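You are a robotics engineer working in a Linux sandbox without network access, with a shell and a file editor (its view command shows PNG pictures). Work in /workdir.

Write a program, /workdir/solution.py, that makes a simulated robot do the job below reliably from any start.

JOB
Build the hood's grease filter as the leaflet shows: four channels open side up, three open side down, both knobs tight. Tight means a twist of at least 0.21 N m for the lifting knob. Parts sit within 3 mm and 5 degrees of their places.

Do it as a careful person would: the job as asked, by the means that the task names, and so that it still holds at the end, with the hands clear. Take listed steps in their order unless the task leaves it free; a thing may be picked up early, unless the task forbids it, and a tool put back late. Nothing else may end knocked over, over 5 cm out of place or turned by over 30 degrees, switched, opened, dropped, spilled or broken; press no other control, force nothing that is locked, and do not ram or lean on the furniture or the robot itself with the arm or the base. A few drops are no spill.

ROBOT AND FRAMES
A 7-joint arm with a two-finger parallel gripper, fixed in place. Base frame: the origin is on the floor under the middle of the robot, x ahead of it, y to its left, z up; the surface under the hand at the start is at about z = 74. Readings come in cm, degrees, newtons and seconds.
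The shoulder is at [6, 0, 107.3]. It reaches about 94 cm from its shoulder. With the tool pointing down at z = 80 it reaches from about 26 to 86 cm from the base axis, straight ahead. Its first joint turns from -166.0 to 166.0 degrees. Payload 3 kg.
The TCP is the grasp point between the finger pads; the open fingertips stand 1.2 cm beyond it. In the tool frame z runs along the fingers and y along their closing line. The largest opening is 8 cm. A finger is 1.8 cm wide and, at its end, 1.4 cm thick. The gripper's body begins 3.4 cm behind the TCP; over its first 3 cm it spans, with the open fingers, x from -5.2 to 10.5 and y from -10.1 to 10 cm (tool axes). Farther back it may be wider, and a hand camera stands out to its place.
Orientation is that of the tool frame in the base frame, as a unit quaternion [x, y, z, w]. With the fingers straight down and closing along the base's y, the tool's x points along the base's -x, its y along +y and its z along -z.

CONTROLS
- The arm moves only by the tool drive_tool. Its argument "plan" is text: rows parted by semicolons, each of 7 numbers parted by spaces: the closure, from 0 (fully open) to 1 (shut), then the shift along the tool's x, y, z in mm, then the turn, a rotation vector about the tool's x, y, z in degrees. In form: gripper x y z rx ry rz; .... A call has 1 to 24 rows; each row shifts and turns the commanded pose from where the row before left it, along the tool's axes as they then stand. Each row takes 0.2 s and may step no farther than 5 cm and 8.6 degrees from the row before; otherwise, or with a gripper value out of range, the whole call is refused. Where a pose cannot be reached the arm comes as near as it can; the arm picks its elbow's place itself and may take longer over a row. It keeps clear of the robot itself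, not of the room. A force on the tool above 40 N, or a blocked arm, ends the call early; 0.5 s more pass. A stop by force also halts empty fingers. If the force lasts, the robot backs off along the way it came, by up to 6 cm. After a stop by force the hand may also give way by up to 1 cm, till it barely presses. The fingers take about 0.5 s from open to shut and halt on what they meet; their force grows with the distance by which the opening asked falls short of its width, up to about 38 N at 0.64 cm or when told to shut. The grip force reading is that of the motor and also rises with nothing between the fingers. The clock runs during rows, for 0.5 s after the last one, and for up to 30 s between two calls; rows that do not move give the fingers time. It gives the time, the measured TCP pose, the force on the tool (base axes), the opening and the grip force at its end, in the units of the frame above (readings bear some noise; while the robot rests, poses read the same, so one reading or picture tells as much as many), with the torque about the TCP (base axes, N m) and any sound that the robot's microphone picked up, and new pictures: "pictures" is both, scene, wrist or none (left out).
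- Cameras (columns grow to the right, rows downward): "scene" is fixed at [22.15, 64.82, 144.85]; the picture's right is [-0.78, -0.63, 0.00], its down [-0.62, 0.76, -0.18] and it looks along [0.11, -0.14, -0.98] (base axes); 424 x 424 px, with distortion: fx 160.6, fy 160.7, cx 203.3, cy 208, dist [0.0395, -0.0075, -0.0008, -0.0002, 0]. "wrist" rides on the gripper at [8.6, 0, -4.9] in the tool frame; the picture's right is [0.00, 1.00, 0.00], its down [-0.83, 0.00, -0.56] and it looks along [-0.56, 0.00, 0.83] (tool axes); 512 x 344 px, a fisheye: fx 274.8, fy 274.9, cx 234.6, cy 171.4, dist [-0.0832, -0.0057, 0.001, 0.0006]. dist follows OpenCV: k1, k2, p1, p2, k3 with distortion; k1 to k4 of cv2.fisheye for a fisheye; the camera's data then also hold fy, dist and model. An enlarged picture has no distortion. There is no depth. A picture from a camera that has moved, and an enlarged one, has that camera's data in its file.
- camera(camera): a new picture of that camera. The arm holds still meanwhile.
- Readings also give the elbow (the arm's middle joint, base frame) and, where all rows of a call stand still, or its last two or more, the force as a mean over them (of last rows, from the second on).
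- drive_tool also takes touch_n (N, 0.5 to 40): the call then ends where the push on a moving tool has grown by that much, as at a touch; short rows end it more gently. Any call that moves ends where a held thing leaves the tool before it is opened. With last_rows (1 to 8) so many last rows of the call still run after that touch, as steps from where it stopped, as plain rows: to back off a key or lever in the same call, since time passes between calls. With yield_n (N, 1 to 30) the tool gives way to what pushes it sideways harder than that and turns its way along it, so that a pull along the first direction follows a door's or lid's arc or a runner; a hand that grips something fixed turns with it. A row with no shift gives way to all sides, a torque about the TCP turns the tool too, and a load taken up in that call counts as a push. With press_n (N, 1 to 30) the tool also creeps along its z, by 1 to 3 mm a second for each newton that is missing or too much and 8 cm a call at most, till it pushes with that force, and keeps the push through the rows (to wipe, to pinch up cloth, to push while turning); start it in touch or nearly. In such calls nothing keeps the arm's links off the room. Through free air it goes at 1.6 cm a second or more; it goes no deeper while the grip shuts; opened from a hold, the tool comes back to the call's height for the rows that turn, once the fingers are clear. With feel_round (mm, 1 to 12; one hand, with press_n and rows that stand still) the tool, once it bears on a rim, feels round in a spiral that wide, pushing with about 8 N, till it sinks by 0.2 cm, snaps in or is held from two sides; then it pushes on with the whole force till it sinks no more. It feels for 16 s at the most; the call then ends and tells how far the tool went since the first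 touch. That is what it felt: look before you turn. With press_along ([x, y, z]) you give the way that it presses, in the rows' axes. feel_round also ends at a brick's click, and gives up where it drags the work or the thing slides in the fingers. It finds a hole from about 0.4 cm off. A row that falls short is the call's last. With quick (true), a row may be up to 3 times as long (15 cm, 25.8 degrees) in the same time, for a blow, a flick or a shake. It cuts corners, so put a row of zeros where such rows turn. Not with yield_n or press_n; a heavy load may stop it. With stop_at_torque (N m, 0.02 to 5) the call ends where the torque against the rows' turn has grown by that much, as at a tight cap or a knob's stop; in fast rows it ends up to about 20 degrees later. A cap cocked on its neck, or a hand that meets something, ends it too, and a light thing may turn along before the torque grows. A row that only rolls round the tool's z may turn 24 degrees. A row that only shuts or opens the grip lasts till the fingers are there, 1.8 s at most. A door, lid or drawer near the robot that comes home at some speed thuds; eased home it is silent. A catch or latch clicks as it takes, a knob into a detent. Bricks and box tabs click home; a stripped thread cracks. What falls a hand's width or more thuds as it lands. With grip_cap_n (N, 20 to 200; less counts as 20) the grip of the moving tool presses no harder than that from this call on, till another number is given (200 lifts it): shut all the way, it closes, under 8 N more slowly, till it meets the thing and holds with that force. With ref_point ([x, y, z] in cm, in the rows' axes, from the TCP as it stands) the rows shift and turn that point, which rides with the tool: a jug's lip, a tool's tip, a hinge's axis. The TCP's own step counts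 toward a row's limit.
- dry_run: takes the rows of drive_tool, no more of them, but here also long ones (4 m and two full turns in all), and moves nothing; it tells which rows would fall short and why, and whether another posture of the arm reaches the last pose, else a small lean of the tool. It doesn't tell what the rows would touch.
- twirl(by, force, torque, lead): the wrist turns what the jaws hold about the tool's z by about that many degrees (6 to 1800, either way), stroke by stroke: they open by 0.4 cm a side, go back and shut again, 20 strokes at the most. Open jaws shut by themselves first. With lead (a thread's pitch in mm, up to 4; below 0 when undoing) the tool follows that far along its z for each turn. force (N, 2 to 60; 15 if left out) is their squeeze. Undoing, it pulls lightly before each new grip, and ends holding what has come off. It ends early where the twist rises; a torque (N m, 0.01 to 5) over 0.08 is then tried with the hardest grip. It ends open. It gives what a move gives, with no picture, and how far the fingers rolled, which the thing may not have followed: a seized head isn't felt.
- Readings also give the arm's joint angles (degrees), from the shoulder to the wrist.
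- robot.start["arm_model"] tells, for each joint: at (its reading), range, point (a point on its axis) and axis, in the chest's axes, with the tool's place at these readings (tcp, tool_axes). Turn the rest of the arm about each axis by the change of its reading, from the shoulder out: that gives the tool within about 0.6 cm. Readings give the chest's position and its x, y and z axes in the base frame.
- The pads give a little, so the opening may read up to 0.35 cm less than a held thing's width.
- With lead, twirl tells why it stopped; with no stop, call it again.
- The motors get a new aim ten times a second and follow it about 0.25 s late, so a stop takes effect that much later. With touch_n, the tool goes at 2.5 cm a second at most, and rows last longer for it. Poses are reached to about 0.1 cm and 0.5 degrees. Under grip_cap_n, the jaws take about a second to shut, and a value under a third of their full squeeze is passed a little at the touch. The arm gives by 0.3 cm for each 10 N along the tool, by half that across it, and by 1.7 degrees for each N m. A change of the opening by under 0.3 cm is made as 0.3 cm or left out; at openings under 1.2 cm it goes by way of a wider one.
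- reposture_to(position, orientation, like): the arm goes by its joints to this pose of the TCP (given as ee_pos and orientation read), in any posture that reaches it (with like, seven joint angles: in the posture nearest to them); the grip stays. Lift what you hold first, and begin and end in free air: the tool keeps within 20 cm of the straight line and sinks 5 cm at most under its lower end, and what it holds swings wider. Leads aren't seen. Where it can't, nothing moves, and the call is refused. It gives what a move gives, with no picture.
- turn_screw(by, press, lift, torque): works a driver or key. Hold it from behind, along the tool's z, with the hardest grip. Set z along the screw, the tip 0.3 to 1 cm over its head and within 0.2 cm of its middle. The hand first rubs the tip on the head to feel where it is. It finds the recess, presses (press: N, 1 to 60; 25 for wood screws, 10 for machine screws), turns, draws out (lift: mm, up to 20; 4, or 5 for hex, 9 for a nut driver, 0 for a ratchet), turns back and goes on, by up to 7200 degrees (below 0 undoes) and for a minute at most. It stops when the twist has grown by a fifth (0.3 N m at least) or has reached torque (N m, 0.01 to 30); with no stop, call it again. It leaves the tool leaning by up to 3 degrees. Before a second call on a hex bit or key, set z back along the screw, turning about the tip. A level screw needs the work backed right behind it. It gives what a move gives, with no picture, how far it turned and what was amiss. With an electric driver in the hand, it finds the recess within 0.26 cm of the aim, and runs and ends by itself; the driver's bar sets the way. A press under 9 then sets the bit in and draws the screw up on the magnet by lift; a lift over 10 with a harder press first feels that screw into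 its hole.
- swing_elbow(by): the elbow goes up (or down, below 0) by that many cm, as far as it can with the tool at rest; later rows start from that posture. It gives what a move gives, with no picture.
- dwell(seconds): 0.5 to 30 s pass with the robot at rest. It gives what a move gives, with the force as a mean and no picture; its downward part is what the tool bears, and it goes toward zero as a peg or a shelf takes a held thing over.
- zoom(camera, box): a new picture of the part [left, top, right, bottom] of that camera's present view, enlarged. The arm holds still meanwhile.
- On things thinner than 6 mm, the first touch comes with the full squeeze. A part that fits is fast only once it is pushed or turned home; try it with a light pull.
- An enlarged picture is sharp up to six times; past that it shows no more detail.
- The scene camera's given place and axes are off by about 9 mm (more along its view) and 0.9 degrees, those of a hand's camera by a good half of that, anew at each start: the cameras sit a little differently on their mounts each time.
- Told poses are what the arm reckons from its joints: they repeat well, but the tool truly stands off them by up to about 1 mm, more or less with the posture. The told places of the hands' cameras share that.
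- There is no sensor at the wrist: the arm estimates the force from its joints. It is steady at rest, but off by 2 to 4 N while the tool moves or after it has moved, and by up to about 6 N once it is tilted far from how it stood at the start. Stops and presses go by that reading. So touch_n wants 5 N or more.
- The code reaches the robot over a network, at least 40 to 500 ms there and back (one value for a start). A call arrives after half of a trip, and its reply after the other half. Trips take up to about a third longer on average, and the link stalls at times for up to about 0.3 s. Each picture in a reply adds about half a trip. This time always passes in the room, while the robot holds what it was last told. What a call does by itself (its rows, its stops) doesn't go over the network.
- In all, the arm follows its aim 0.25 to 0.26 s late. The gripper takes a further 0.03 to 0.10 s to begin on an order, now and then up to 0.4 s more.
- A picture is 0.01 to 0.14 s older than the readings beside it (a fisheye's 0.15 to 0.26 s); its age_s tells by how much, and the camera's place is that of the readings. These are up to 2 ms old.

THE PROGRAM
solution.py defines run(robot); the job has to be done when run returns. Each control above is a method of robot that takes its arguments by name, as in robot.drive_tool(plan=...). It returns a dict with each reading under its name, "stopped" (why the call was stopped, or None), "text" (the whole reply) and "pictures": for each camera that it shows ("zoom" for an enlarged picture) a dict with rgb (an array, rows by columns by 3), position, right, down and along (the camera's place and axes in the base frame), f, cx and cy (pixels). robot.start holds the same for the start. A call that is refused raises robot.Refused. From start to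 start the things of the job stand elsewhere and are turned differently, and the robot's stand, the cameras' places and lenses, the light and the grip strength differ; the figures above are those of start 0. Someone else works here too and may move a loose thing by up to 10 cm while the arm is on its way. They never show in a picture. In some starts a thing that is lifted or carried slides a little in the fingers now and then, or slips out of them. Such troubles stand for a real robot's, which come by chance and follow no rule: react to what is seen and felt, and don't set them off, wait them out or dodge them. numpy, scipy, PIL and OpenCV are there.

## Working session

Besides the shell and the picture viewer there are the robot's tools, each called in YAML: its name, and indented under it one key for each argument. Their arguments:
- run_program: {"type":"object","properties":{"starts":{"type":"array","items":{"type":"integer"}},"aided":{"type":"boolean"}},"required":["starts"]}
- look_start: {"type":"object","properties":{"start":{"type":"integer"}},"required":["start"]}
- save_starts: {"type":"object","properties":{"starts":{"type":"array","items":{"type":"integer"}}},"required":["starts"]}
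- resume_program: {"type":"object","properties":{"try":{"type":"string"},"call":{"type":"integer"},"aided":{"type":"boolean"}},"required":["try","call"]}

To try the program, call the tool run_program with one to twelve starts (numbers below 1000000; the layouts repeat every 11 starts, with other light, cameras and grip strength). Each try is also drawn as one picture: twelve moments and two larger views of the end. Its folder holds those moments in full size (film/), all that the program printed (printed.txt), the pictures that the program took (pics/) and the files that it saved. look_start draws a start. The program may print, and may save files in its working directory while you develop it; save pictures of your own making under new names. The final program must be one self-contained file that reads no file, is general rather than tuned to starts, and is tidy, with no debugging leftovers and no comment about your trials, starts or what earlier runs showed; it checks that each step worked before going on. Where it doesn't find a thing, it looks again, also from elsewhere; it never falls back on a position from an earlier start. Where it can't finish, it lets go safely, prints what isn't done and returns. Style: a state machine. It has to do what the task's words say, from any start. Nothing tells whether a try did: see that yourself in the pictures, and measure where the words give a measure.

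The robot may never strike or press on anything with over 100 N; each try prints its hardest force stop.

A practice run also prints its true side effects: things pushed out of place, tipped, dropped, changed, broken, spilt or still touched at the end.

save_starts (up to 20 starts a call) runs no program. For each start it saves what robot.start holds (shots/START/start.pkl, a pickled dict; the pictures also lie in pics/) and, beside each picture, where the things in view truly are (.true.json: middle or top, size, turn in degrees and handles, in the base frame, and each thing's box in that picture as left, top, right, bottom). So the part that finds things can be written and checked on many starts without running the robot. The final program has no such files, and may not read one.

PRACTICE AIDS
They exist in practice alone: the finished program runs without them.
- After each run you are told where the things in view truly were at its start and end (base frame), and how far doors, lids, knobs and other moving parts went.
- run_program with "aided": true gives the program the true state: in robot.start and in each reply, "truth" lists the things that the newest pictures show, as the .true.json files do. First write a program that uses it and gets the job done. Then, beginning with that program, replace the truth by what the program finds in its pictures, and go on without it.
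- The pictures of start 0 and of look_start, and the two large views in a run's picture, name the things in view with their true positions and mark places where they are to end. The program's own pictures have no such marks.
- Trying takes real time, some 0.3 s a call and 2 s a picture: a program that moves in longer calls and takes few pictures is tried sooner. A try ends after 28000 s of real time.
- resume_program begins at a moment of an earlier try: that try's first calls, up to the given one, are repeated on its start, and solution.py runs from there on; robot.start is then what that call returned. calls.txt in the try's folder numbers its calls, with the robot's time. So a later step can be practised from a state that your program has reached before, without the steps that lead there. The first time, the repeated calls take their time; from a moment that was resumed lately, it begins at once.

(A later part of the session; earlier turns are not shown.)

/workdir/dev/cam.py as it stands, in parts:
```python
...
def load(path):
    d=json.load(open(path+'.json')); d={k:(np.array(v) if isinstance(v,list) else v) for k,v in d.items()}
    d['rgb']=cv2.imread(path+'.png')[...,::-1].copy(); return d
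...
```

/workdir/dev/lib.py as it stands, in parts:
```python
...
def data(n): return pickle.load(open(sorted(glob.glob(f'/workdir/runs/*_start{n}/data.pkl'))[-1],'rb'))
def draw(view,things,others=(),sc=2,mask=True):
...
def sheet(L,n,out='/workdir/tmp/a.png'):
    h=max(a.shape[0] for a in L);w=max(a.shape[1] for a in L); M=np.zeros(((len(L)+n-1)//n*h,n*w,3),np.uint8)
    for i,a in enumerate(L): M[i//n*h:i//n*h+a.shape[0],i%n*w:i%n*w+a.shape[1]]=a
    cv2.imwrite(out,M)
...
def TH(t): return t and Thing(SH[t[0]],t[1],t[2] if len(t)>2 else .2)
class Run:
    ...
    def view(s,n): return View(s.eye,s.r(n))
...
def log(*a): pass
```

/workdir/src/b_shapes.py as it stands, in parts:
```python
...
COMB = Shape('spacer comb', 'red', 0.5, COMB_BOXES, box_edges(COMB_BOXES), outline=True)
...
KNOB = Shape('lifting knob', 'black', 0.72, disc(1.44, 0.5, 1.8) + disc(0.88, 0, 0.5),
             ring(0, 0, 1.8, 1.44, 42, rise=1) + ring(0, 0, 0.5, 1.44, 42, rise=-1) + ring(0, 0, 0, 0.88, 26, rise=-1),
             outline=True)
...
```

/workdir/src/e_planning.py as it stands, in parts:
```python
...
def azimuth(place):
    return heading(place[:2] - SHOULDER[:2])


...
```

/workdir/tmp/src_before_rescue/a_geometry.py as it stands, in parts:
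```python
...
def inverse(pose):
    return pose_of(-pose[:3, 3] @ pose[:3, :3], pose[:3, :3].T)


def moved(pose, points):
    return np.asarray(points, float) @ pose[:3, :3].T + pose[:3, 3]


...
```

```bash
cd /workdir; cat > tmp/x.py <<'E'
exec(open('/workdir/dev/lib.py').read())
for s,ns in ((10,(131,132,133,140,141)),(1,(500,501,502,509,510)),(4,(323,324,325,326))):
    R=Run('033_start%d'%s)
    for n in ns:
        c=R.calls[n-1]; print(s,n,c[0],c[3]['state'],c[2]['ee_pos'],'az %.0f'%azimuth(np.array(c[2]['ee_pos'])),c[2]['joint angles'])
mx=[]
for s in range(11):
    R=Run('033_start%d'%s)
    print(s,[round(c[1]['like'][0]) for c in R.calls if c[0]=='reposture_to'], 'max j1',max(abs(c[2]['joint angles'][0]) for c in R.calls))
print(R.start['arm_model'])
E
python3 tmp/x.py
```

```text
10 131 drive_tool ['run', 'survey', 'sweep', 'travel', 'cross', 'cross'] [-3.14, 45.19, 103.0] az 101 [63.5, -14.7, 36.7, 138.0, 11.2, 54.7, -8.5]
10 132 drive_tool ['run', 'survey', 'sweep', 'travel', 'untwist', 'cross', 'cross'] [-11.61, 33.76, 103.15] az 118 [160.4, -35.1, -41.4, 150.7, -26.0, 59.9, 20.8]
10 133 drive_tool ['run', 'survey', 'sweep', 'travel', 'untwist', 'cross', 'cross'] [41.8, 3.35, 102.76] az 5 [67.8, -56.6, -57.1, 151.8, -46.7, 74.5, 37.9]
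10 140 drive_tool ['run', 'survey', 'sweep', 'travel', 'cross', 'cross'] [-3.2, 45.13, 103.02] az 102 [56.2, -16.9, 44.0, 138.4, 14.3, 54.6, -10.9]
10 141 drive_tool ['run', 'survey', 'sweep', 'travel', 'untwist', 'cross', 'cross'] [-11.72, 33.6, 103.02] az 118 [162.7, -36.4, -43.3, 150.9, -27.9, 60.4, 22.5]
1 500 drive_tool ['run', 'survey', 'sweep', 'travel', 'cross', 'cross'] [-0.12, 45.61, 102.97] az 98 [52.3, -16.7, 43.9, 138.2, 14.2, 54.8, -10.7]
1 501 drive_tool ['run', 'survey', 'sweep', 'travel', 'untwist', 'cross', 'cross'] [-10.77, 33.15, 102.95] az 117 [156.6, -36.0, -38.7, 152.5, -25.2, 59.6, 20.1]
1 502 drive_tool ['run', 'survey', 'sweep', 'travel', 'untwist', 'cross', 'cross'] [41.85, 0.72, 103.0] az 1 [65.0, -59.0, -57.7, 151.5, -48.1, 76.4, 39.1]
1 509 drive_tool ['run', 'survey', 'sweep', 'travel', 'cross', 'cross'] [-0.1, 45.58, 103.0] az 98 [52.5, -16.8, 43.8, 138.2, 13.9, 54.9, -10.5]
1 510 drive_tool ['run', 'survey', 'sweep', 'travel', 'untwist', 'cross', 'cross'] [-10.76, 33.18, 103.01] az 117 [156.4, -36.0, -38.5, 152.5, -25.2, 59.5, 20.5]
4 323 drive_tool ['run', 'survey', 'sweep', 'travel', 'cross', 'cross'] [-1.37, 45.64, 102.97] az 99 [79.0, -12.4, 19.6, 138.1, 5.4, 53.8, -4.1]
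4 324 drive_tool ['run', 'survey', 'sweep', 'travel', 'cross', 'cross'] [-17.34, 39.45, 103.06] az 121 [158.4, -15.6, -36.8, 138.8, -11.3, 54.3, 8.9]
4 325 drive_tool ['run', 'survey', 'sweep', 'travel', 'untwist', 'cross', 'cross'] [-17.34, 39.46, 103.06] az 121 [158.4, -15.6, -36.8, 138.8, -11.3, 54.3, 8.4]
4 326 drive_tool ['run', 'survey', 'sweep', 'travel', 'untwist', 'cross', 'cross'] [38.36, 5.85, 103.03] az 10 [64.3, -57.4, -50.4, 156.7, -42.4, 73.8, 35.5]
0 [9, 59] max j1 100.3
1 [4, 28, 44, 2, 2, 2, 54] max j1 156.7
2 [75, 55, 3, 25] max j1 75.6
3 [104, 77, 63, 51, 2, 2, 54] max j1 161.1
4 [26, 3, 3, 55] max j1 159.7
5 [94, 8, 8, 60] max j1 162.9
6 [51, 1, 12] max j1 129.3
7 [104, 3, 61] max j1 124.9
8 [50, 24, 1, -14, 32, 34, 79, 32, 26, 49] max j1 116.2
9 [76, -16, 22, -41, 94, -32, -41, 93, -57, 93, 1, 25] max j1 93.1
10 [82, 35, 5, 5, 57] max j1 162.8
{'at': [21.06, -22.76, 2.17, 152.77, 1.11, 49.98, 22.33], 'range': [[-164.0, 164.0], [-99.0, 99.0], [-164.0, 164.0], [6.0, 174.0], [-164.0, 164.0], [-33.0, 179.0], [-209.0, 119.0]], 'point': [[6.0, 0.0, 0.0], [6.0, 0.0, 0.0], [-5.41, -4.39, 29.14], [1.57, -1.37, 32.33], [33.62, 11.98, 13.95], [33.62, 11.98, 13.95], [41.75, 15.33, 3.25]], 'axis': [[0.0, 0.0, 1.0], [-0.3593, 0.9332, 0.0], [-0.361, -0.139, 0.9221], [-0.3917, 0.92, -0.0147], [0.7082, 0.2912, -0.6431], [-0.3802, 0.9249, 0.0001], [-0.0001, 0.0001, -1.0]], 'slides': [False, False, False, False, False, False, False], 'tcp': [41.75, 15.33, -6.75], 'tool_axes': [[-1.0, -0.0003, 0.0002], [-0.0003, 1.0, 0.0001], [-0.0001, 0.0001, -1.0]]}
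```

```bash
cd /workdir; for s in 0 1 2 3 4 5; do echo "--- $s"; grep -E "SETBACK|DROP|found|LOST|truth|rescue|reached|STOP|REACH|NO ROUTE|park|stray" runs/033_start$s/log.txt | sed 's/channel (open side //g; s/baffle //g' | cut -c1-170 | head -30; done
```

```text
--- 0
68 DROP up) [-5.48 8.00 8.51 -0.31 0.06 -113.98]
70 LOST [23.85 45.66 83.99 144.59 -106.82 0.18] [-8.26 6.19 9.99 99.04 -150.00 0.05] None
70 SETBACK The up) slipped out of the fingers.
76 stray e up)0.31 e up)0.31 e up)0.31 e up)0.31 e up)0.31
76 found up) [24.89 48.45 77.70 3.17 12.07 -81.41] [-5.67 7.66 3.70 7.96 11.43 -121.44] 0.31 6
76 truth ('channel', [41.6, 26.0, 74.8], 180, 138.0) ('channel', [52.3, 14.7, 74.8], 180, 141.0) ('channel', [25.0, 48.3, 78.4], 12, 9.0) ('channel', [8.8, 61.2, 74.8], 1
76 rescue [26.98 48.49 79.10 211.70 -5.04 -10.28] [0.00 1.94 1.60 180.00 0.00 0.00] 1.45 1.07
82 reached d[-0.03 -0.00 -0.02 -0.09 -0.00 -0.25] [1.10 0.60 0.30]
83 rescue grip 0.17 [1.80 0.70 0.90]
86 park [6.08 69.85 74.00 0.00 0.00 30.00]
90 parked d[0.08 -0.06 -0.12 -0.22 -0.06 0.20] 0.17
414 DROP lifting knob [-5.87 -19.97 8.34 -0.29 0.09 -145.23]
416 LOST [42.66 27.27 84.06 109.76 -142.51 -0.00] [-5.84 -20.03 10.06 53.76 -171.67 -0.06] None
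416 SETBACK The lifting knob slipped out of the fingers.
422 stray  knob0.19  knob0.19  knob-0.44  knob-0.49  knob-0.50
422 found lifting knob [43.59 27.84 74.01 -0.99 0.58 0.84] [-4.76 -20.20 0.01 -0.74 0.91 -39.59] 0.19 6
422 truth ('channel', [34.1, 46.3, 77.2], 180, -139.0) ('channel', [38.7, 50.1, 77.2], 180, -140.0) ('channel', [29.6, 42.5, 77.2], 180, -139.0)
--- 1
76 DROP up) [3.17 0.19 8.30 -0.17 0.15 49.45]
78 LOST [44.26 46.43 83.91 179.72 4.31 0.18] [2.85 2.74 9.91 163.75 74.35 0.31] None
78 SETBACK The up) slipped out of the fingers.
85 stray e up)0.28 e up)0.28 e up)0.28 e up)0.26 e up)0.24
85 found up) [42.56 44.57 75.32 -5.31 -6.36 2.11] [3.01 0.22 1.32 -2.47 -8.17 48.12] 0.28 6
85 truth ('channel', [58.7, 15.7, 74.8], 180, 130.0) ('channel', [15.9, 61.2, 74.8], 180, 135.0) ('channel', [42.5, 44.6, 76.0], 9, 92.0) ('channel', [48.8, 28.3, 74.8], 
85 rescue [42.38 44.72 76.91 131.25 5.43 -6.26] [-0.00 -0.00 1.60 0.00 180.00 0.00] 5.00 0.43
91 reached d[-0.01 -0.02 0.08 0.20 0.06 0.03] [-1.20 0.70 -0.30]
92 rescue grip 3.95 [0.20 1.30 -0.10]
95 park [51.77 19.88 74.00 0.00 0.00 30.00]
98 parked d[-0.09 0.04 -0.05 -0.05 -0.25 -0.02] 3.95
158 SETBACK The spacer comb (on its side) lies otherwise than it seemed.
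382 DROP lifting knob [11.88 12.01 8.20 -0.02 -0.42 -49.00]
384 LOST [57.20 46.48 83.99 121.78 -132.39 -0.00] [11.82 12.00 9.99 163.70 -74.60 0.07] None
384 SETBACK The lifting knob slipped out of the fingers.
390 stray  knob0.20  knob0.20  knob-0.37  knob-0.40  knob-0.41
390 found lifting knob [59.71 51.41 73.64 -1.76 0.88 1.85] [10.03 17.24 -0.36 -2.02 0.13 47.62] 0.20 6
390 truth
409 STOP drive_tool stopped in row 3: it sank and bears again, or is held from two sides; the commanded pose is now the measured one
482 SETBACK The knob does not get tight.
491 stray  knob-0.36  knob-0.36  knob-0.41  knob-0.43  knob-0.44
491 SETBACK The lifting knob is not in sight.
491 truth ('channel', [36.3, 50.7, 77.2], 180, 134.0) ('lifting knob', [48.2, 53.6, 79.9], 180, -5.0) ('channel', [40.4, 46.4, 77.2], 180, 133.0) ('channel', [44.5, 42.0,
501 REACH out of reach, approached as far as the arm can: row 6 (row 6: the arm would meet the robot's body; short by 3.3 cm and 5.0 degrees)
501 REFUSED it found no way there; nothing moved
510 REACH out of reach, approached as far as the arm can: row 6 (row 6: the arm would meet the robot's body; short by 3.3 cm and 5.0 degrees)
510 REFUSED it found no way there; nothing moved
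519 REACH out of reach, approached as far as the arm can: row 6 (row 6: the arm would meet the robot's body; short by 3.3 cm and 5.0 degrees)
519 REFUSED it found no way there; nothing moved
--- 2
119 DROP spacer comb [0.85 8.72 8.58 -0.07 -0.20 -146.21]
121 LOST [48.66 29.99 83.99 -62.75 168.46 0.18] [3.30 10.29 9.99 -52.30 171.99 0.16] None
121 SETBACK The spacer comb slipped out of the fingers.
127 stray  comb0.33  comb0.33  comb0.33  comb0.33  comb0.32
127 found spacer comb [46.63 27.02 77.50 2.84 27.63 -143.81] [0.92 7.58 3.50 4.66 28.23 -150.68] 0.33 6
127 truth ('channel', [44.2, 46.6, 74.8], 180, 97.0) ('channel', [44.4, 1.5, 74.8], 180, 87.0) ('spacer comb', [46.6, 26.8, 78.2], 18, -147.0) ('channel', [43.8, -16.6, 7
127 rescue [44.45 25.00 78.58 183.12 -19.21 3.40] [2.75 0.00 1.56 179.01 0.00 18.82] 2.50 0.47
132 reached d[0.03 0.04 0.05 -0.07 0.03 -0.17] [0.80 0.90 0.70]
133 rescue grip 1.34 [1.10 0.80 1.80]
136 park [61.58 39.41 74.00 -0.00 -0.00 -90.00]
139 parked d[-0.05 -0.11 -0.12 0.15 0.01 0.10] 1.34
203 DROP down) [-3.46 -21.51 8.41 0.27 0.27 -142.39]
205 LOST [44.45 -3.69 84.07 -68.36 166.39 0.18] [-4.96 -22.66 10.07 -58.20 170.20 0.17] None
205 SETBACK The down) slipped out of the fingers.
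213 stray down)0.36 down)0.36 down)0.36 down)0.36 down)0.36
213 found down) [47.58 -6.22 74.04 0.60 -0.76 -157.58] [-2.16 -25.55 0.04 0.57 -0.82 -164.49] 0.36 6
213 truth ('channel', [47.6, -6.2, 74.8], 180, 112.0) ('channel', [44.2, 46.6, 74.8], 180, 97.0) ('channel', [44.4, 1.5, 74.8], 180, 87.0)
--- 3
68 SETBACK The up) is not where it was.
111 DROP up) [-12.90 -3.47 8.44 -0.14 -0.03 -89.38]
113 LOST [22.09 41.94 83.97 -71.77 164.95 0.00] [-10.94 -5.66 9.97 -127.85 126.55 0.07] None
113 SETBACK The up) slipped out of the fingers.
119 stray e up)0.25 e up)0.20 e up)0.09 e up)0.09 e up)0.06
119 found up) [23.78 43.78 77.55 -23.36 20.47 -142.57] [-10.99 -3.15 3.55 -25.29 8.93 -100.01] 0.25 6
119 truth
119 rescue [23.38 45.06 79.68 145.93 -20.05 12.22] [0.00 -1.94 1.60 180.00 0.00 0.00] 1.45 0.33
123 reached d[-0.02 0.01 -0.05 0.10 0.16 -0.07] [-0.90 -0.90 1.70]
124 rescue grip 0.18 [-0.40 -1.20 1.30]
127 park [4.64 55.37 74.00 -0.00 -0.00 -120.00]
130 parked d[-0.07 0.06 -0.06 0.00 0.00 -0.10] 0.18
239 SETBACK The fingers met something over the down).
247 stray down)0.36 down)0.36 down)0.36 down)0.36 down)0.36
247 found down) [20.17 56.63 74.05 0.91 0.15 49.82] [-22.47 3.67 0.05 0.85 0.52 93.39] 0.36 6
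247 truth ('channel', [33.9, 38.6, 77.2], 180, 136.0) ('channel', [45.2, 24.8, 74.8], 180, 135.0) ('channel', [20.1, 56.6, 74.8], 180, 140.0)
338 DROP end rail [5.45 6.41 8.77 0.38 -0.51 -7.44]
340 LOST [43.60 37.65 83.98 162.41 -77.60 0.36] [7.63 6.13 9.98 -179.53 11.73 -0.33] None
340 SETBACK The end rail slipped out of the fingers.
347 stray  rail0.24  rail0.24  rail0.24  rail0.24  rail0.24
347 found end rail [42.23 39.43 78.19 0.29 -0.19 -51.39] [5.41 6.47 4.19 0.33 -0.06 -7.79] 0.24 6
347 truth ('channel', [33.9, 38.6, 77.2], 180, 136.0) ('channel', [38.3, 34.4, 77.2], 180, 136.0) ('channel', [29.5, 42.7, 77.2], 180, 136.0)
347 rescue [42.22 39.42 79.89 261.18 0.33 0.04] [0.00 0.00 1.70 180.00 0.00 0.00] 4.60 0.36
350 reached d[-0.01 0.00 -0.11 -0.28 0.06 -0.06] [-0.20 -0.20 0.60]
351 rescue grip 3.56 [-0.10 0.00 0.60]
354 park [58.15 34.44 74.00 0.00 0.00 30.00]
357 parked d[0.01 -0.00 -0.19 -0.17 0.19 0.34] 3.56
470 SETBACK The knob does not get tight.
482 stray  knob-0.40  knob-0.43  knob-0.46  knob-0.47  knob-0.48
482 SETBACK The lifting knob is not in sight.
--- 4
70 DROP up) [-4.72 13.36 8.56 0.43 0.38 -145.74]
72 LOST [17.18 43.07 83.93 114.18 -139.00 -0.00] [-6.99 14.06 9.93 53.96 -171.61 -0.07] None
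72 SETBACK The up) slipped out of the fingers.
78 stray e up)0.35 e up)0.35 e up)0.35 e up)0.35 e up)0.26
78 found up) [17.11 45.31 76.63 -15.73 -8.97 -116.08] [-5.49 15.72 2.63 -21.30 -2.90 -159.49] 0.35 6
78 truth
78 rescue [15.49 46.38 78.41 164.64 -0.49 3.13] [0.25 -1.94 1.76 179.01 -0.00 -18.82] 1.45 1.06
83 reached d[-0.02 0.03 -0.07 0.09 -0.28 0.09] [0.60 0.50 1.70]
84 rescue grip 0.20 [0.50 0.70 1.90]
87 park [27.67 66.73 74.00 0.00 0.00 -30.00]
90 parked d[-0.07 -0.09 -0.18 -0.06 -0.23 0.09] 0.20
308 DROP lifting knob [-1.34 -8.13 8.38 0.11 0.23 -150.52]
310 LOST [36.79 30.90 84.05 -107.93 143.91 0.36] [-1.34 -8.19 10.05 -45.94 173.84 0.27] None
310 SETBACK The lifting knob slipped out of the fingers.
316 stray  knob-0.13  knob-0.13  knob-0.33  knob-0.34  knob-0.37
316 SETBACK The lifting knob is not in sight.
316 truth ('channel', [31.9, 37.8, 77.2], 180, -135.0) ('channel', [27.6, 33.7, 77.2], 180, -135.0) ('lifting knob', [36.2, 31.5, 79.4], 46, -122.0) ('channel', [36.2, 42
324 REACH out of reach, approached as far as the arm can: row 6 (row 6: the arm would meet the robot's body; short by 2.0 cm and 2.0 degrees)
325 REACH out of reach, approached as far as the arm can: row 1 (row 1: the arm would meet the robot's body; short by 3.3 cm and 1.0 degrees)
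325 REFUSED it found no way there; nothing moved
334 REACH out of reach, approached as far as the arm can: row 5 (row 5: the arm would meet the robot's body; short by 1.0 cm and 1.0 degrees)
334 REFUSED it found no way there; nothing moved
343 REACH out of reach, approached as far as the arm can: row 5 (row 5: the arm would meet the robot's body; short by 1.0 cm and 1.0 degrees)
343 REFUSED it found no way there; nothing moved
--- 5
131 SETBACK The fingertip did not come down on the spacer comb.
228 DROP down) [13.08 -5.42 8.37 0.36 0.42 -81.22]
230 LOST [33.14 25.42 83.92 -78.90 161.40 0.36] [13.26 -6.42 9.92 -135.84 117.76 0.54] None
230 SETBACK The down) slipped out of the fingers.
236 stray e up)0.37 e up)0.37 e up)0.25 down)0.24 down)0.23
236 found up) [36.32 23.42 74.09 -0.05 0.27 -135.00] [16.91 -5.52 0.09 -0.13 0.20 -88.95] 0.37 6
236 truth ('channel', [24.4, 43.8, 77.2], 180, 134.0) ('channel', [28.6, 39.5, 77.2], 180, 134.0)
236 SETBACK No down) is in sight.
244 REACH out of reach, approached as far as the arm can: row 5 (row 5: the arm would meet the robot's body; short by 3.1 cm and 4.0 degrees)
245 REACH out of reach, approached as far as the arm can: row 1 (row 1: the arm would meet the robot's body; short by 2.7 cm and 2.0 degrees)
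245 REFUSED it found no way there; nothing moved
254 REACH out of reach, approached as far as the arm can: row 4 (row 4: the arm would meet the robot's body; short by 1.0 cm and 1.0 degrees)
254 REFUSED it found no way there; nothing moved
263 REACH out of reach, approached as far as the arm can: row 4 (row 4: the arm would meet the robot's body; short by 1.0 cm and 1.0 degrees)
263 REFUSED it found no way there; nothing moved
```

```bash
cd /workdir; for s in 6 7 8 9 10; do echo "--- $s"; grep -E "SETBACK|DROP|found|rescue |STOP|NO ROUTE|stray" runs/033_start$s/log.txt | grep -v "rescue grip" | sed 's/channel (open side //g; s/baffle //g' | cut -c1-150 | head -22; done; for s in 1 3; do grep -E "twirl|inserted lif|FELT" runs/033_start$s/log.txt | tail -22 | cut -c1-220 | awk 'NR<4||NR>15'; done
```

```text
--- 6
250 DROP down) [5.93 -4.95 8.49 0.21 0.11 -89.98]
252 SETBACK The down) slipped out of the fingers.
259 stray down)0.15 down)0.15 down)0.15 down)0.15 down)0.13
259 found down) [53.68 3.66 76.96 -11.72 -8.78 -93.98] [5.92 -4.95 2.96 -11.25 -9.12 -89.59] 0.15 6
259 rescue [53.57 1.45 79.63 263.67 -1.34 0.98] [2.75 0.00 2.11 179.01 -0.00 -18.82] 5.00 0.27
303 DROP end rail [-5.14 -5.50 8.80 -0.31 -0.47 179.85]
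305 SETBACK The end rail slipped out of the fingers.
313 stray  rail0.25  rail0.25  rail0.25  rail0.25  rail0.25
313 found end rail [42.72 3.88 78.15 0.18 -0.49 174.84] [-5.05 -5.55 4.15 0.20 -0.49 179.69] 0.25 6
313 rescue [42.73 3.87 79.85 168.82 -0.31 0.13] [0.00 0.00 1.70 180.00 0.00 0.00] 4.60 0.38
--- 7
58 SETBACK The up) did not go in.
120 DROP up) [-0.79 0.36 8.30 0.05 0.19 -74.99]
122 SETBACK The up) slipped out of the fingers.
129 stray e up)0.16 e up)0.14 e up)0.06 e up)-0.08 e up)-0.09
129 found up) [29.98 43.84 77.36 -41.99 26.17 -38.39] [0.49 0.05 3.36 -35.57 37.15 -65.10] 0.16 6
129 rescue [29.91 43.17 80.13 256.09 -23.73 -8.83] [0.00 -1.94 1.60 180.00 0.00 0.00] 2.43 1.61
185 STOP drive_tool stopped in row 3: it sank and bears again, or is held from two sides; the commanded pose is now the measured one
253 DROP down) [-4.82 -10.98 8.29 0.27 0.11 -116.91]
255 SETBACK The down) slipped out of the fingers.
261 stray down)0.08 down)0.08 down)0.08 down)0.08 down)0.08
261 found down) [30.50 31.64 78.10 -1.05 0.98 -87.14] [-4.91 -10.90 4.10 -0.84 1.31 -115.70] 0.08 6
261 rescue [30.54 31.64 80.05 220.65 -1.30 0.01] [0.00 0.00 1.95 180.00 0.00 0.00] 5.00 0.42
380 STOP drive_tool stopped in row 3: it sank and bears again, or is held from two sides; the commanded pose is now the measured one
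--- 8
88 STOP drive_tool stopped in row 23: the force on the tool passed its limit at 40 N (the readings are from after the stop); the commanded pose is now
110 DROP up) [-3.13 12.25 8.44 -0.43 0.09 -31.59]
112 SETBACK The up) slipped out of the fingers.
121 stray e up)0.13 e up)0.13 e up)-0.02 e up)-0.04 e up)-0.07
121 found up) [42.18 23.07 78.10 -7.74 -23.39 -37.90] [-4.27 14.30 4.10 -8.64 -23.18 -42.12] 0.13 6
121 rescue [42.86 24.99 79.57 287.39 0.39 24.17] [0.00 1.94 1.60 180.00 0.00 0.00] 1.45 1.71
389 DROP lifting knob [-9.68 -17.78 8.36 -0.85 0.22 -155.50]
391 SETBACK The lifting knob slipped out of the fingers.
398 stray  knob0.10  knob-0.26  knob-0.36  knob-0.39  knob-0.39
398 found lifting knob [39.44 -5.64 73.71 -0.08 0.53 0.01] [-9.04 -14.25 -0.29 -0.06 0.53 -3.74] 0.10 5
431 STOP drive_tool stopped in row 3: it sank and bears again, or is held from two sides; the commanded pose is now the measured one
432 SETBACK The lifting knob did not go in.
441 STOP drive_tool stopped in row 3: it sank and bears again, or is held from two sides; the commanded pose is now the measured one
442 SETBACK The lifting knob did not go in.
451 STOP drive_tool stopped in row 3: it sank and bears again, or is held from two sides; the commanded pose is now the measured one
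452 SETBACK The lifting knob did not go in.
478 STOP drive_tool stopped in row 3: it sank and bears again, or is held from two sides; the commanded pose is now the measured one
551 SETBACK The knob does not get tight.
561 stray  knob-0.36  knob-0.46  knob-0.47  knob-0.48  knob-0.49
561 SETBACK The lifting knob is not in sight.
577 stray  knob-0.41  knob-0.45  knob-0.48  knob-0.48  knob-0.53
577 SETBACK The lifting knob is not in sight.
--- 9
172 DROP down) [-1.09 -28.83 8.32 -0.49 0.10 -162.61]
174 SETBACK The down) slipped out of the fingers.
182 stray down)0.34 down)0.34 down)0.34 down)0.34 down)0.34
182 found down) [46.23 -8.21 74.06 -0.20 1.32 -166.25] [-1.12 -29.04 0.06 -0.24 1.28 -162.25] 0.34 6
226 DROP down) [4.72 -1.17 8.38 0.21 0.54 -99.34]
228 SETBACK The down) slipped out of the fingers.
235 stray down)0.21 down)0.21 down)0.21 e up)0.13 down)0.11
235 found down) [54.84 19.20 77.26 -4.54 -4.51 -96.04] [5.64 -1.20 3.26 -4.36 -4.61 -92.44] 0.21 6
235 rescue [55.09 19.36 79.18 241.75 -11.68 5.71] [0.00 0.00 1.95 180.00 0.00 0.00] 5.50 0.42
324 SETBACK The lifting knob is not where it was.
335 SETBACK The lifting knob is not where it was.
416 SETBACK No lifting knob is in sight.
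431 SETBACK The lifting knob is not where it was.
441 SETBACK No lifting knob is in sight.
457 SETBACK The lifting knob is not where it was.
472 SETBACK The lifting knob is not where it was.
485 SETBACK No lifting knob is in sight.
510 STOP drive_tool stopped in row 3: it sank and bears again, or is held from two sides; the commanded pose is now the measured one
--- 10
29 STOP drive_tool stopped in row 3: the held thing left the tool; the commanded pose is now the measured one
29 SETBACK The up) slipped out of the fingers.
36 stray e up)0.38 e up)0.38 e up)0.37 e up)0.31 e up)0.14
36 found up) [-12.89 67.11 74.12 -0.77 0.08 -22.81] [-51.19 -9.81 0.12 -0.73 -0.23 23.69] 0.38 6
67 DROP up) [20.50 -2.92 8.45 0.07 -0.13 -91.98]
69 SETBACK The up) slipped out of the fingers.
77 stray down)0.36 down)0.36 down)0.36 down)0.36 down)0.36
77 found down) [44.89 16.12 74.01 -0.19 1.24 -146.92] [25.52 -2.89 0.01 -0.57 0.90 -100.19] 0.36 6
124 SETBACK No up) is in sight.
132 REFUSED it found no way there; nothing moved
141 REFUSED it found no way there; nothing moved
150 REFUSED it found no way there; nothing moved
416 twirl 130.00 2 None [0.04 -0.15 -0.07] [48.09 53.67 80.66] 1150.00
419 twirl 130.00 2 None [-0.11 -0.33 -0.13] [48.10 53.71 80.68] 1161.20
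422 twirl 130.00 2 None [-0.28 -0.09 -0.08] [48.09 53.68 80.67] 1172.10
461 twirl 130.00 2 None [-0.10 0.07 -0.05] [48.21 53.60 80.63] 1314.70
464 twirl 130.00 2 None [-0.14 -0.08 0.09] [48.17 53.74 80.69] 1325.70
467 twirl 130.00 2 None [-0.37 -0.04 -0.21] [48.12 53.73 80.68] 1336.60
470 twirl 130.00 2 None [0.03 -0.01 -0.06] [48.11 53.62 80.64] 1347.70
473 twirl 130.00 2 None [-0.16 -0.20 -0.07] [48.14 53.67 80.68] 1358.90
476 twirl 130.00 2 None [0.04 -0.08 -0.16] [48.21 53.62 80.67] 1369.70
479 twirl 130.00 2 None [0.01 -0.29 0.00] [48.24 53.68 80.65] 1380.50
404 twirl 130.00 2 None [0.17 0.04 0.22] [26.42 30.67 80.68] 1152.10
407 twirl 130.00 2 None [0.41 -0.03 0.05] [26.48 30.72 80.62] 1163.90
410 twirl 130.00 2 None [0.09 -0.17 0.09] [26.43 30.70 80.71] 1175.80
449 twirl 130.00 2 None [0.31 -0.19 0.11] [26.50 30.73 80.62] 1347.10
452 twirl 130.00 2 None [0.07 -0.18 -0.01] [26.55 30.76 80.71] 1360.80
455 twirl 130.00 2 None [0.27 0.04 0.14] [26.43 30.72 80.74] 1374.30
458 twirl 130.00 2 None [0.19 -0.01 0.10] [26.43 30.67 80.70] 1387.40
461 twirl 130.00 2 None [0.29 0.00 0.07] [26.47 30.68 80.67] 1401.00
464 twirl 130.00 2 None [0.23 -0.06 0.05] [26.43 30.70 80.75] 1414.20
467 twirl 89.00 4 the twist at the wrist rose to the torque asked for [0.38 0.03 0.02] [26.46 30.82 80.62] 1443.40
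```

```bash
cd /workdir; cat > tmp/x.py <<'E'
exec(open('/workdir/dev/lib.py').read())
tot=0
for d in sorted(glob.glob('/workdir/runs/0*')):
    if not os.path.exists(d+'/log.txt'): continue
    L=open(d+'/log.txt').read().split('\n'); ns=[int(l.split()[0]) for l in L if 'held thing left' in l]
    picks=sum('gripped' in l for l in L)
    if picks>=3: tot+=picks; print(d[-12:].split('/')[-1],picks,end=': ')
    else: continue
    if ns:
        S,C=pickle.load(open(d+'/data.pkl','rb'))
        for n in ns:
            st=C[n-1][3]; fr=st['frame'][1]; p=moved(inverse(fr),np.array(C[n-1][2]['ee_pos']))
            g=max(k for k in range(n) if C[k][3] and not C[k][3]['held'])
            print('[%s %s %s dt %.1f]'%(st['held'] and st['held'][0][-5:],st['state'][1],p.round(0),C[n-1][2]['time_s']-C[g][2]['time_s']),end=' ')
    print()
print(tot)
E
python3 tmp/x.py 2>&1 | awk '/\[/{print} !/\[/{n++} END{print n, "runs without"; print $0}'
```

```text
012_start20 13: [ rail carry [ 10. -22.  10.] dt 6.2] [ rail carry [ 10. -22.  10.] dt 6.2] 
016_start22 14: [ comb pick [ 6. 35.  3.] dt 3.1] 
016_start23 5: [e up) carry [-21.  -8.  10.] dt 7.2] [e up) carry [-21.  -8.  10.] dt 7.2] [e up) pick [28. -9.  3.] dt 3.6] 
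018_start27 15: [e up) pick [33. -3.  3.] dt 2.8] [ rail pick [36. 11.  3.] dt 3.5] [ rail pick [36. 11.  3.] dt 3.5] [ rail carry [37. 18. 10.] dt 6.1] [ rail carry [37. 18. 10.] dt 6.1] 
018_start28 5: [e up) insert [ 7. -2. 10.] dt 11.7] [e up) insert [ 7. -2. 10.] dt 11.7] 
018_start31 14: [ knob carry [ -6. -30.  10.] dt 7.6] [ knob carry [ -6. -30.  10.] dt 7.6] 
023_start10 15: [ comb pick [-34.  11.  10.] dt 4.7] [ comb pick [-34.  11.  10.] dt 4.7] 
023_start5 12: [ comb pick [-33.   9.  10.] dt 4.0] [ comb pick [-33.   9.  10.] dt 4.0] [ comb pick [-34.   9.   3.] dt 2.9] [ comb pick [-34.   9.  10.] dt 4.0] [ comb pick [-34.   9.  10.] dt 4.0] 
033_start10 5: [e up) pick [-50.  -7.  10.] dt 5.1] [e up) pick [-50.  -7.  10.] dt 5.1] 
28 runs without
423
```

```bash
cd /workdir; f(){ awk -v a=$2 -v b=$3 '$1>=a && $1<=b' runs/033_start$1/log.txt | sed 's/channel (open side //g; s/baffle //g' | cut -c1-${4:-210}; }; echo S9; f 9 318 345; echo S8; f 8 84 92; echo S3; f 3 228 239; f 3 398 404;  echo S5; f 5 124 131; echo S7; f 7 52 66; echo S1; f 1 150 166; grep twirl runs/033_start3/log.txt | awk '{printf "%s ",$3}'
```

```text
S9
320 verify 2 d[-0.03 0.03 0.15 0.18 0.22 0.17] 0.20 0.75
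320 == CHOOSE 11
320 == PICK 11
322 again lifting knob d[-0.01 0.08 0.00 0.00 0.00 0.00] 0.13
324 again lifting knob d[-0.00 -0.03 0.00 0.00 0.00 0.00] -0.01
324 SETBACK The lifting knob is not where it was.
326 == SURVEY 11
331 parts 0.81  knob[ 43.9 -28.3]0.15  knob[ 37.1 -27.5]0.15 e up)[31.6 74.9]0.02
331 == CHOOSE 11
331 == PICK 11
333 again lifting knob d[-0.04 0.03 0.00 0.00 0.00 0.00] 0.13
335 again lifting knob d[0.00 -0.03 0.00 0.00 0.00 0.00] -0.00
335 SETBACK The lifting knob is not where it was.
337 == SURVEY 11
342 parts 0.80  knob[ 43.9 -28.4]0.16  knob[ 37.1 -27.5]0.15 e up)[31.6 74.8]0.03
342 == CHOOSE 11
342 == PICK 11
344 again lifting knob d[-0.02 0.02 0.00 0.00 0.00 0.00] 0.12
S8
88 STOP drive_tool stopped in row 23: the force on the tool passed its limit at 40 N (the readings are from after the stop); the commanded pose is now the measured one
88 inserted up) [-3.00 0.00 0.30] 0.10 0.11 d[0.05 -0.01 -0.10 0.08 0.30 0.13] [2.00 2.40 2.30]
89 == VERIFY 2
92 verify 2 d[0.08 -0.05 0.15 -1.07 -0.22 -0.18] 0.22 0.86
92 == CHOOSE 3
92 == DRAW_OUT 3
92 draw up) [39.40 26.22 75.32 240.00 0.00 0.00] 3 [-5.10 3.40 0.00]
S3
229 inserted down) [0.00 0.00 2.40] -0.02 0.00 d[-0.05 0.01 0.02 -0.02 0.00 0.13] [-1.20 -1.50 0.40]
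230 == VERIFY 6
233 verify 2 d[-0.05 -0.07 0.03 -2.56 0.25 -0.01] 0.11 0.56
233 == CHOOSE 7
233 == PICK 7
234 again down) d[-0.05 -0.02 0.00 0.00 0.00 -0.01] 0.35
236 again down) d[0.02 0.01 0.00 0.00 0.00 0.09] 0.33
239 SETBACK The fingers met something over the down).
398 twirl 130.00 2 None [0.01 -0.14 0.28] [26.51 30.63 81.25] 1127.50
401 twirl 130.00 2 None [0.54 -0.16 0.00] [26.46 30.63 80.65] 1140.40
404 twirl 130.00 2 None [0.17 0.04 0.22] [26.42 30.67 80.68] 1152.10
S5
124 == VERIFY 4
127 verify 2 d[-0.06 0.08 0.10 1.69 -0.08 0.11] 0.17 0.85
127 == CHOOSE 5
127 == DRAW_OUT 5
127 draw spacer comb [14.48 75.53 76.82 210.00 0.00 0.00] 3 [-5.10 -3.40 0.00]
128 again spacer comb d[-0.36 -0.24 0.00 0.00 0.00 -0.18] 0.29
131 pressed -0.67 [0.10 -1.10 -0.90]
131 SETBACK The fingertip did not come down on the spacer comb.
S7
57 inserted up) [9.00 0.00 0.30] 0.47 0.12 d[0.03 -0.07 -0.47 -0.19 0.39 -0.04] [1.80 -0.10 -1.70]
58 SETBACK The up) did not go in.
60 == CARRY 1
61 held d[-0.01 -0.02 0.13 0.17 -0.06 -0.26] 0.73
61 frame d[-0.01 -0.03 0.00 0.00 0.00 0.10] [0.76]
61 == INSERT 1
S1
153 inserted spacer comb [0.00 -6.00 1.90] 0.21 0.20 d[-0.00 -0.08 -0.01 0.16 0.67 0.12] [-0.70 1.70 1.00]
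154 == VERIFY 4
157 verify 2 d[-0.05 0.12 0.02 1.74 0.02 -0.40] 0.21 0.86
157 == CHOOSE 5
157 == DRAW_OUT 5
157 draw spacer comb (on its side) [35.15 73.91 76.54 236.15 18.00 -0.00] 14 [-1.15 -0.80 -0.00]
158 again spacer comb d[0.24 0.31 0.00 0.00 0.00 0.10] 0.25
158 SETBACK The spacer comb (on its side) lies otherwise than it seemed.
158 == CHOOSE 5
158 == DRAW_OUT 5
158 draw spacer comb [39.48 69.31 75.70 180.00 0.00 0.00] 4 [-6.80 -1.70 0.00]
159 again spacer comb d[0.01 -0.02 0.00 0.00 0.00 -0.21] 0.25
162 pressed 0.00 [0.20 0.90 0.20]
163 drawn 0.01 [0.20 1.60 6.50] None
165 again spacer comb d[-0.04 -1.39 0.00 0.00 0.00 14.40] 0.03
165 == CHOOSE 5
165 == PICK 5
166 again spacer comb d[0.02 -0.27 0.00 0.00 0.00 1.66] 0.37
130.00 130.00 130.00 130.00 130.00 130.00 130.00 130.00 130.00 130.00 130.00 130.00 130.00 130.00 130.00 130.00 86.00 130.00 130.00 130.00 130.00 130.00 130.00 89.00 
```

```bash
cd /workdir; grep twirl runs/033_start3/log.txt | sed -n '15,24p' | cut -c1-200; cat > tmp/x.py <<'E'
exec(open('/workdir/dev/lib.py').read())
R=Run('033_start8')
for n in range(84,90):
    c=R.calls[n-1]; print(n,c[3]['state'][1:],{k:(v if k!='plan' else (len(v.split(';')),v.split(';')[0])) for k,v in c[1].items()},c[2]['ee_pos'],c[2]['wrist_force'],c[2]['stopped'] and c[2]['stopped'][:80])
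R=Run('033_start3')
for n in range(236,240):
    c=R.calls[n-1]; print(n,c[3]['state'][1:],{k:(v if k!='plan' else (len(v.split(';')),v.split(';')[0])) for k,v in c[1].items()},c[2]['ee_pos'],c[2]['wrist_force'],c[2]['finger_gap'],c[2]['stopped'] and c[2]['stopped'][:110])
R=Run('033_start7')
for n in range(55,59):
    c=R.calls[n-1]; print(n,c[3]['state'][1:],{k:(v if k!='plan' else (len(v.split(';')),v.split(';')[0])) for k,v in c[1].items()},c[2]['ee_pos'],c[2]['wrist_force'],c[2]['finger_gap'],c[2]['stopped'] and c[2]['stopped'][:110])
L=[]
R=Run('033_start9')
for n in (322,324):
    v=R.view(n); k=[t for t in map(TH,R.st(n+1)['loose']) if t.shape is KNOB] ; k=k if n==322 else kk; kk=k
    L.append(draw(v,k,[],2,True)[200:688,150:800])
R=Run('033_start5'); v=R.view(128); L.append(draw(v,[t for t in map(TH,R.st(129)['loose']) if t.shape is COMB],[],2,True)[:688,150:800])
sheet(L,3)
E
python3 tmp/x.py
```

```text
440 twirl 130.00 2 None [0.15 -0.34 0.11] [26.47 30.70 80.64] 1294.20
443 twirl 130.00 2 None [0.33 0.10 0.17] [26.42 30.69 80.66] 1306.00
446 twirl 86.00 4 the twist at the wrist rose to the torque asked for [0.34 0.13 0.20] [26.46 30.68 80.69] 1334.00
449 twirl 130.00 2 None [0.31 -0.19 0.11] [26.50 30.73 80.62] 1347.10
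452 twirl 130.00 2 None [0.07 -0.18 -0.01] [26.55 30.76 80.71] 1360.80
455 twirl 130.00 2 None [0.27 0.04 0.14] [26.43 30.72 80.74] 1374.30
458 twirl 130.00 2 None [0.19 -0.01 0.10] [26.43 30.67 80.70] 1387.40
461 twirl 130.00 2 None [0.29 0.00 0.07] [26.47 30.68 80.67] 1401.00
464 twirl 130.00 2 None [0.23 -0.06 0.05] [26.43 30.70 80.75] 1414.20
467 twirl 89.00 4 the twist at the wrist rose to the torque asked for [0.38 0.03 0.02] [26.46 30.82 80.62] 1443.40
84 ['insert'] {'plan': (4, '1.000 0.025 -0.222 -0.158 0.050 0.083 -0.008')} [42.7, 6.97, 80.17] [-0.1, 2.3, 0.6] None
85 ['insert'] {'plan': (3, '1.000 -0.088 -0.345 -0.106 0.038 0.117 -0.031')} [42.78, 7.03, 80.25] [-0.4, 1.8, -1.1] None
86 ['insert'] {'plan': (3, '1.000 0.234 0.161 0.375 0.038 0.117 -0.031')} [42.69, 7.0, 80.22] [0.4, 0.3, -0.7] None
87 ['insert'] {'plan': (3, '1.000 0.096 -0.391 0.195 -0.048 -0.178 -0.077')} [42.77, 6.97, 80.16] [-0.8, 1.9, -0.8] None
88 ['insert'] {'plan': (24, '1.000 -0.004 -0.001 1.963 0.000 0.000 0.000'), 'touch_n': 7} [42.77, 6.94, 75.89] [2.0, 2.4, 2.3] stopped in row 23: the force on the tool passed its limit at 40 N (the readings 
89 ['insert', 'let_go'] {'plan': (4, '0.844 0.000 0.000 0.000 0.000 0.000 0.000')} [42.76, 6.94, 75.89] [1.5, 2.1, -0.5] None
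236 ['pick'] {'plan': (16, '0.400 0.000 -0.000 3.769 0.000 0.000 0.000'), 'touch_n': 7, 'pictures': 'wrist'} [12.94, 54.06, 79.13] [-1.2, 0.1, 2.1] 4.75 None
237 ['pick'] {'plan': (4, '0.400 -0.063 -0.127 -0.000 0.015 -0.031 -0.171')} [13.04, 54.04, 79.12] [-0.6, 0.1, 2.2] 4.75 None
238 ['pick'] {'plan': (3, '0.400 0.381 0.245 0.066 0.029 -0.062 0.093')} [12.96, 54.07, 79.14] [-0.7, 0.1, 2.0] 4.75 None
239 ['pick'] {'plan': (18, '0.400 0.000 -0.000 2.339 0.000 0.000 0.000'), 'touch_n': 7} [13.02, 54.01, 76.85] [0.2, -0.7, 1.4] 4.75 stopped in row 13: the force on the tool changed by as much as was asked; the commanded pose now lies on the r
55 ['insert'] {'plan': (3, '1.000 0.089 -0.159 -0.062 0.030 -0.107 0.175')} [36.78, 45.04, 80.2] [0.1, 0.9, -2.1] 0.2 None
56 ['insert'] {'plan': (3, '1.000 -0.019 -0.082 0.119 -0.066 0.271 -0.131')} [36.78, 45.05, 80.17] [-0.6, -0.9, -1.9] 0.2 None
57 ['insert'] {'plan': (24, '1.000 0.002 -0.005 1.963 0.000 0.000 0.000'), 'touch_n': 7} [36.87, 45.06, 76.25] [1.8, -0.1, -1.7] 0.2 stopped in row 23: the force on the tool changed by as much as was asked; the commanded pose now lies on the r
58 ['insert'] {'plan': (1, '1.000 0.000 0.000 0.000 0.000 0.000 0.000'), 'pictures': 'wrist'} [36.84, 45.05, 76.26] [3.9, 0.9, -1.9] 0.2 None
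```

View /workdir/tmp/a.png

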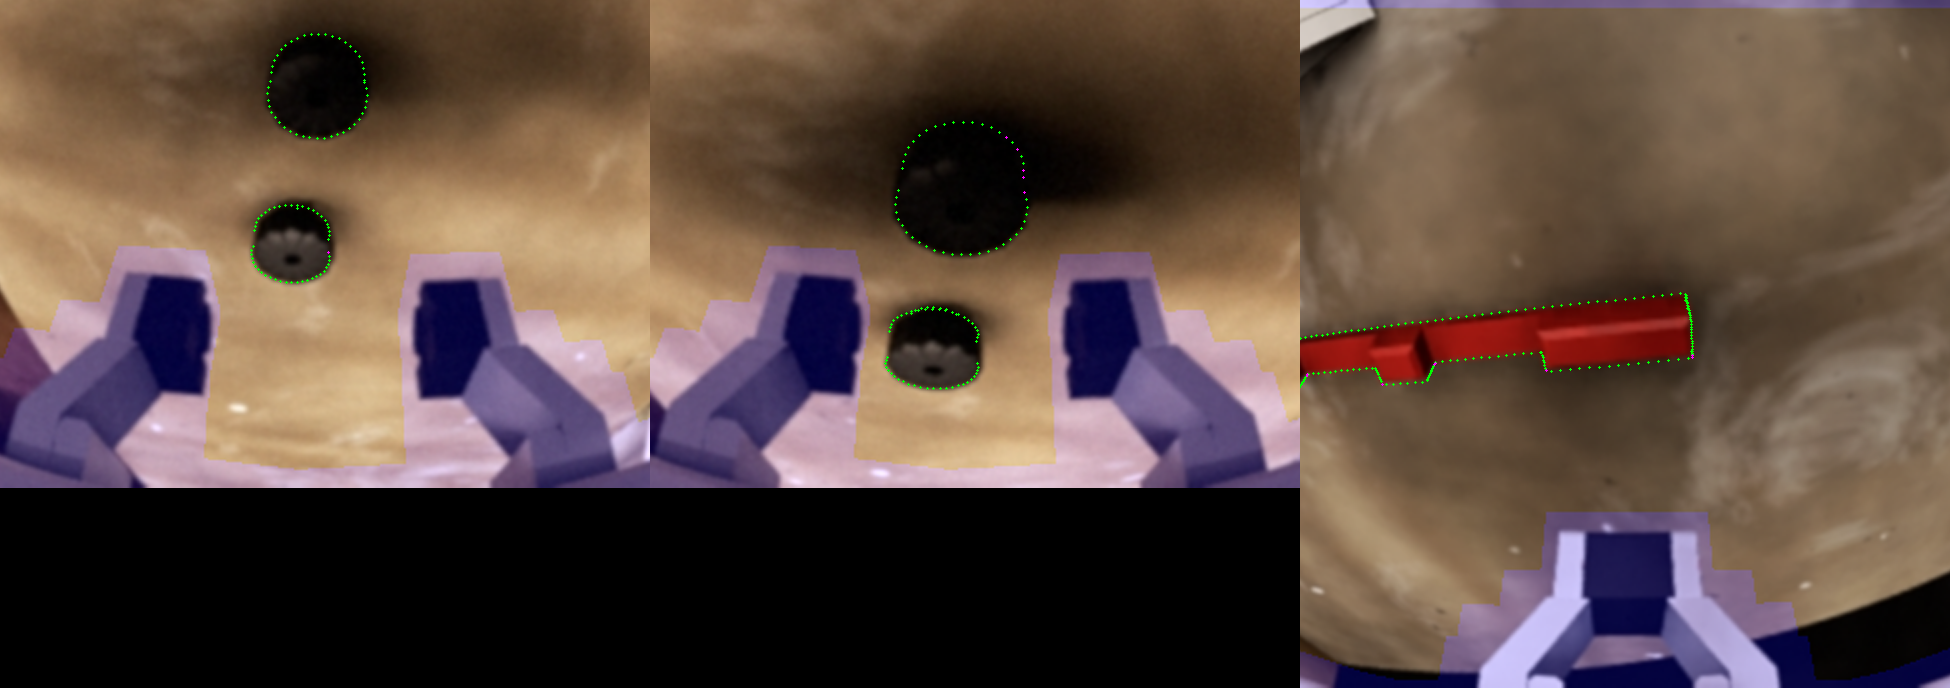

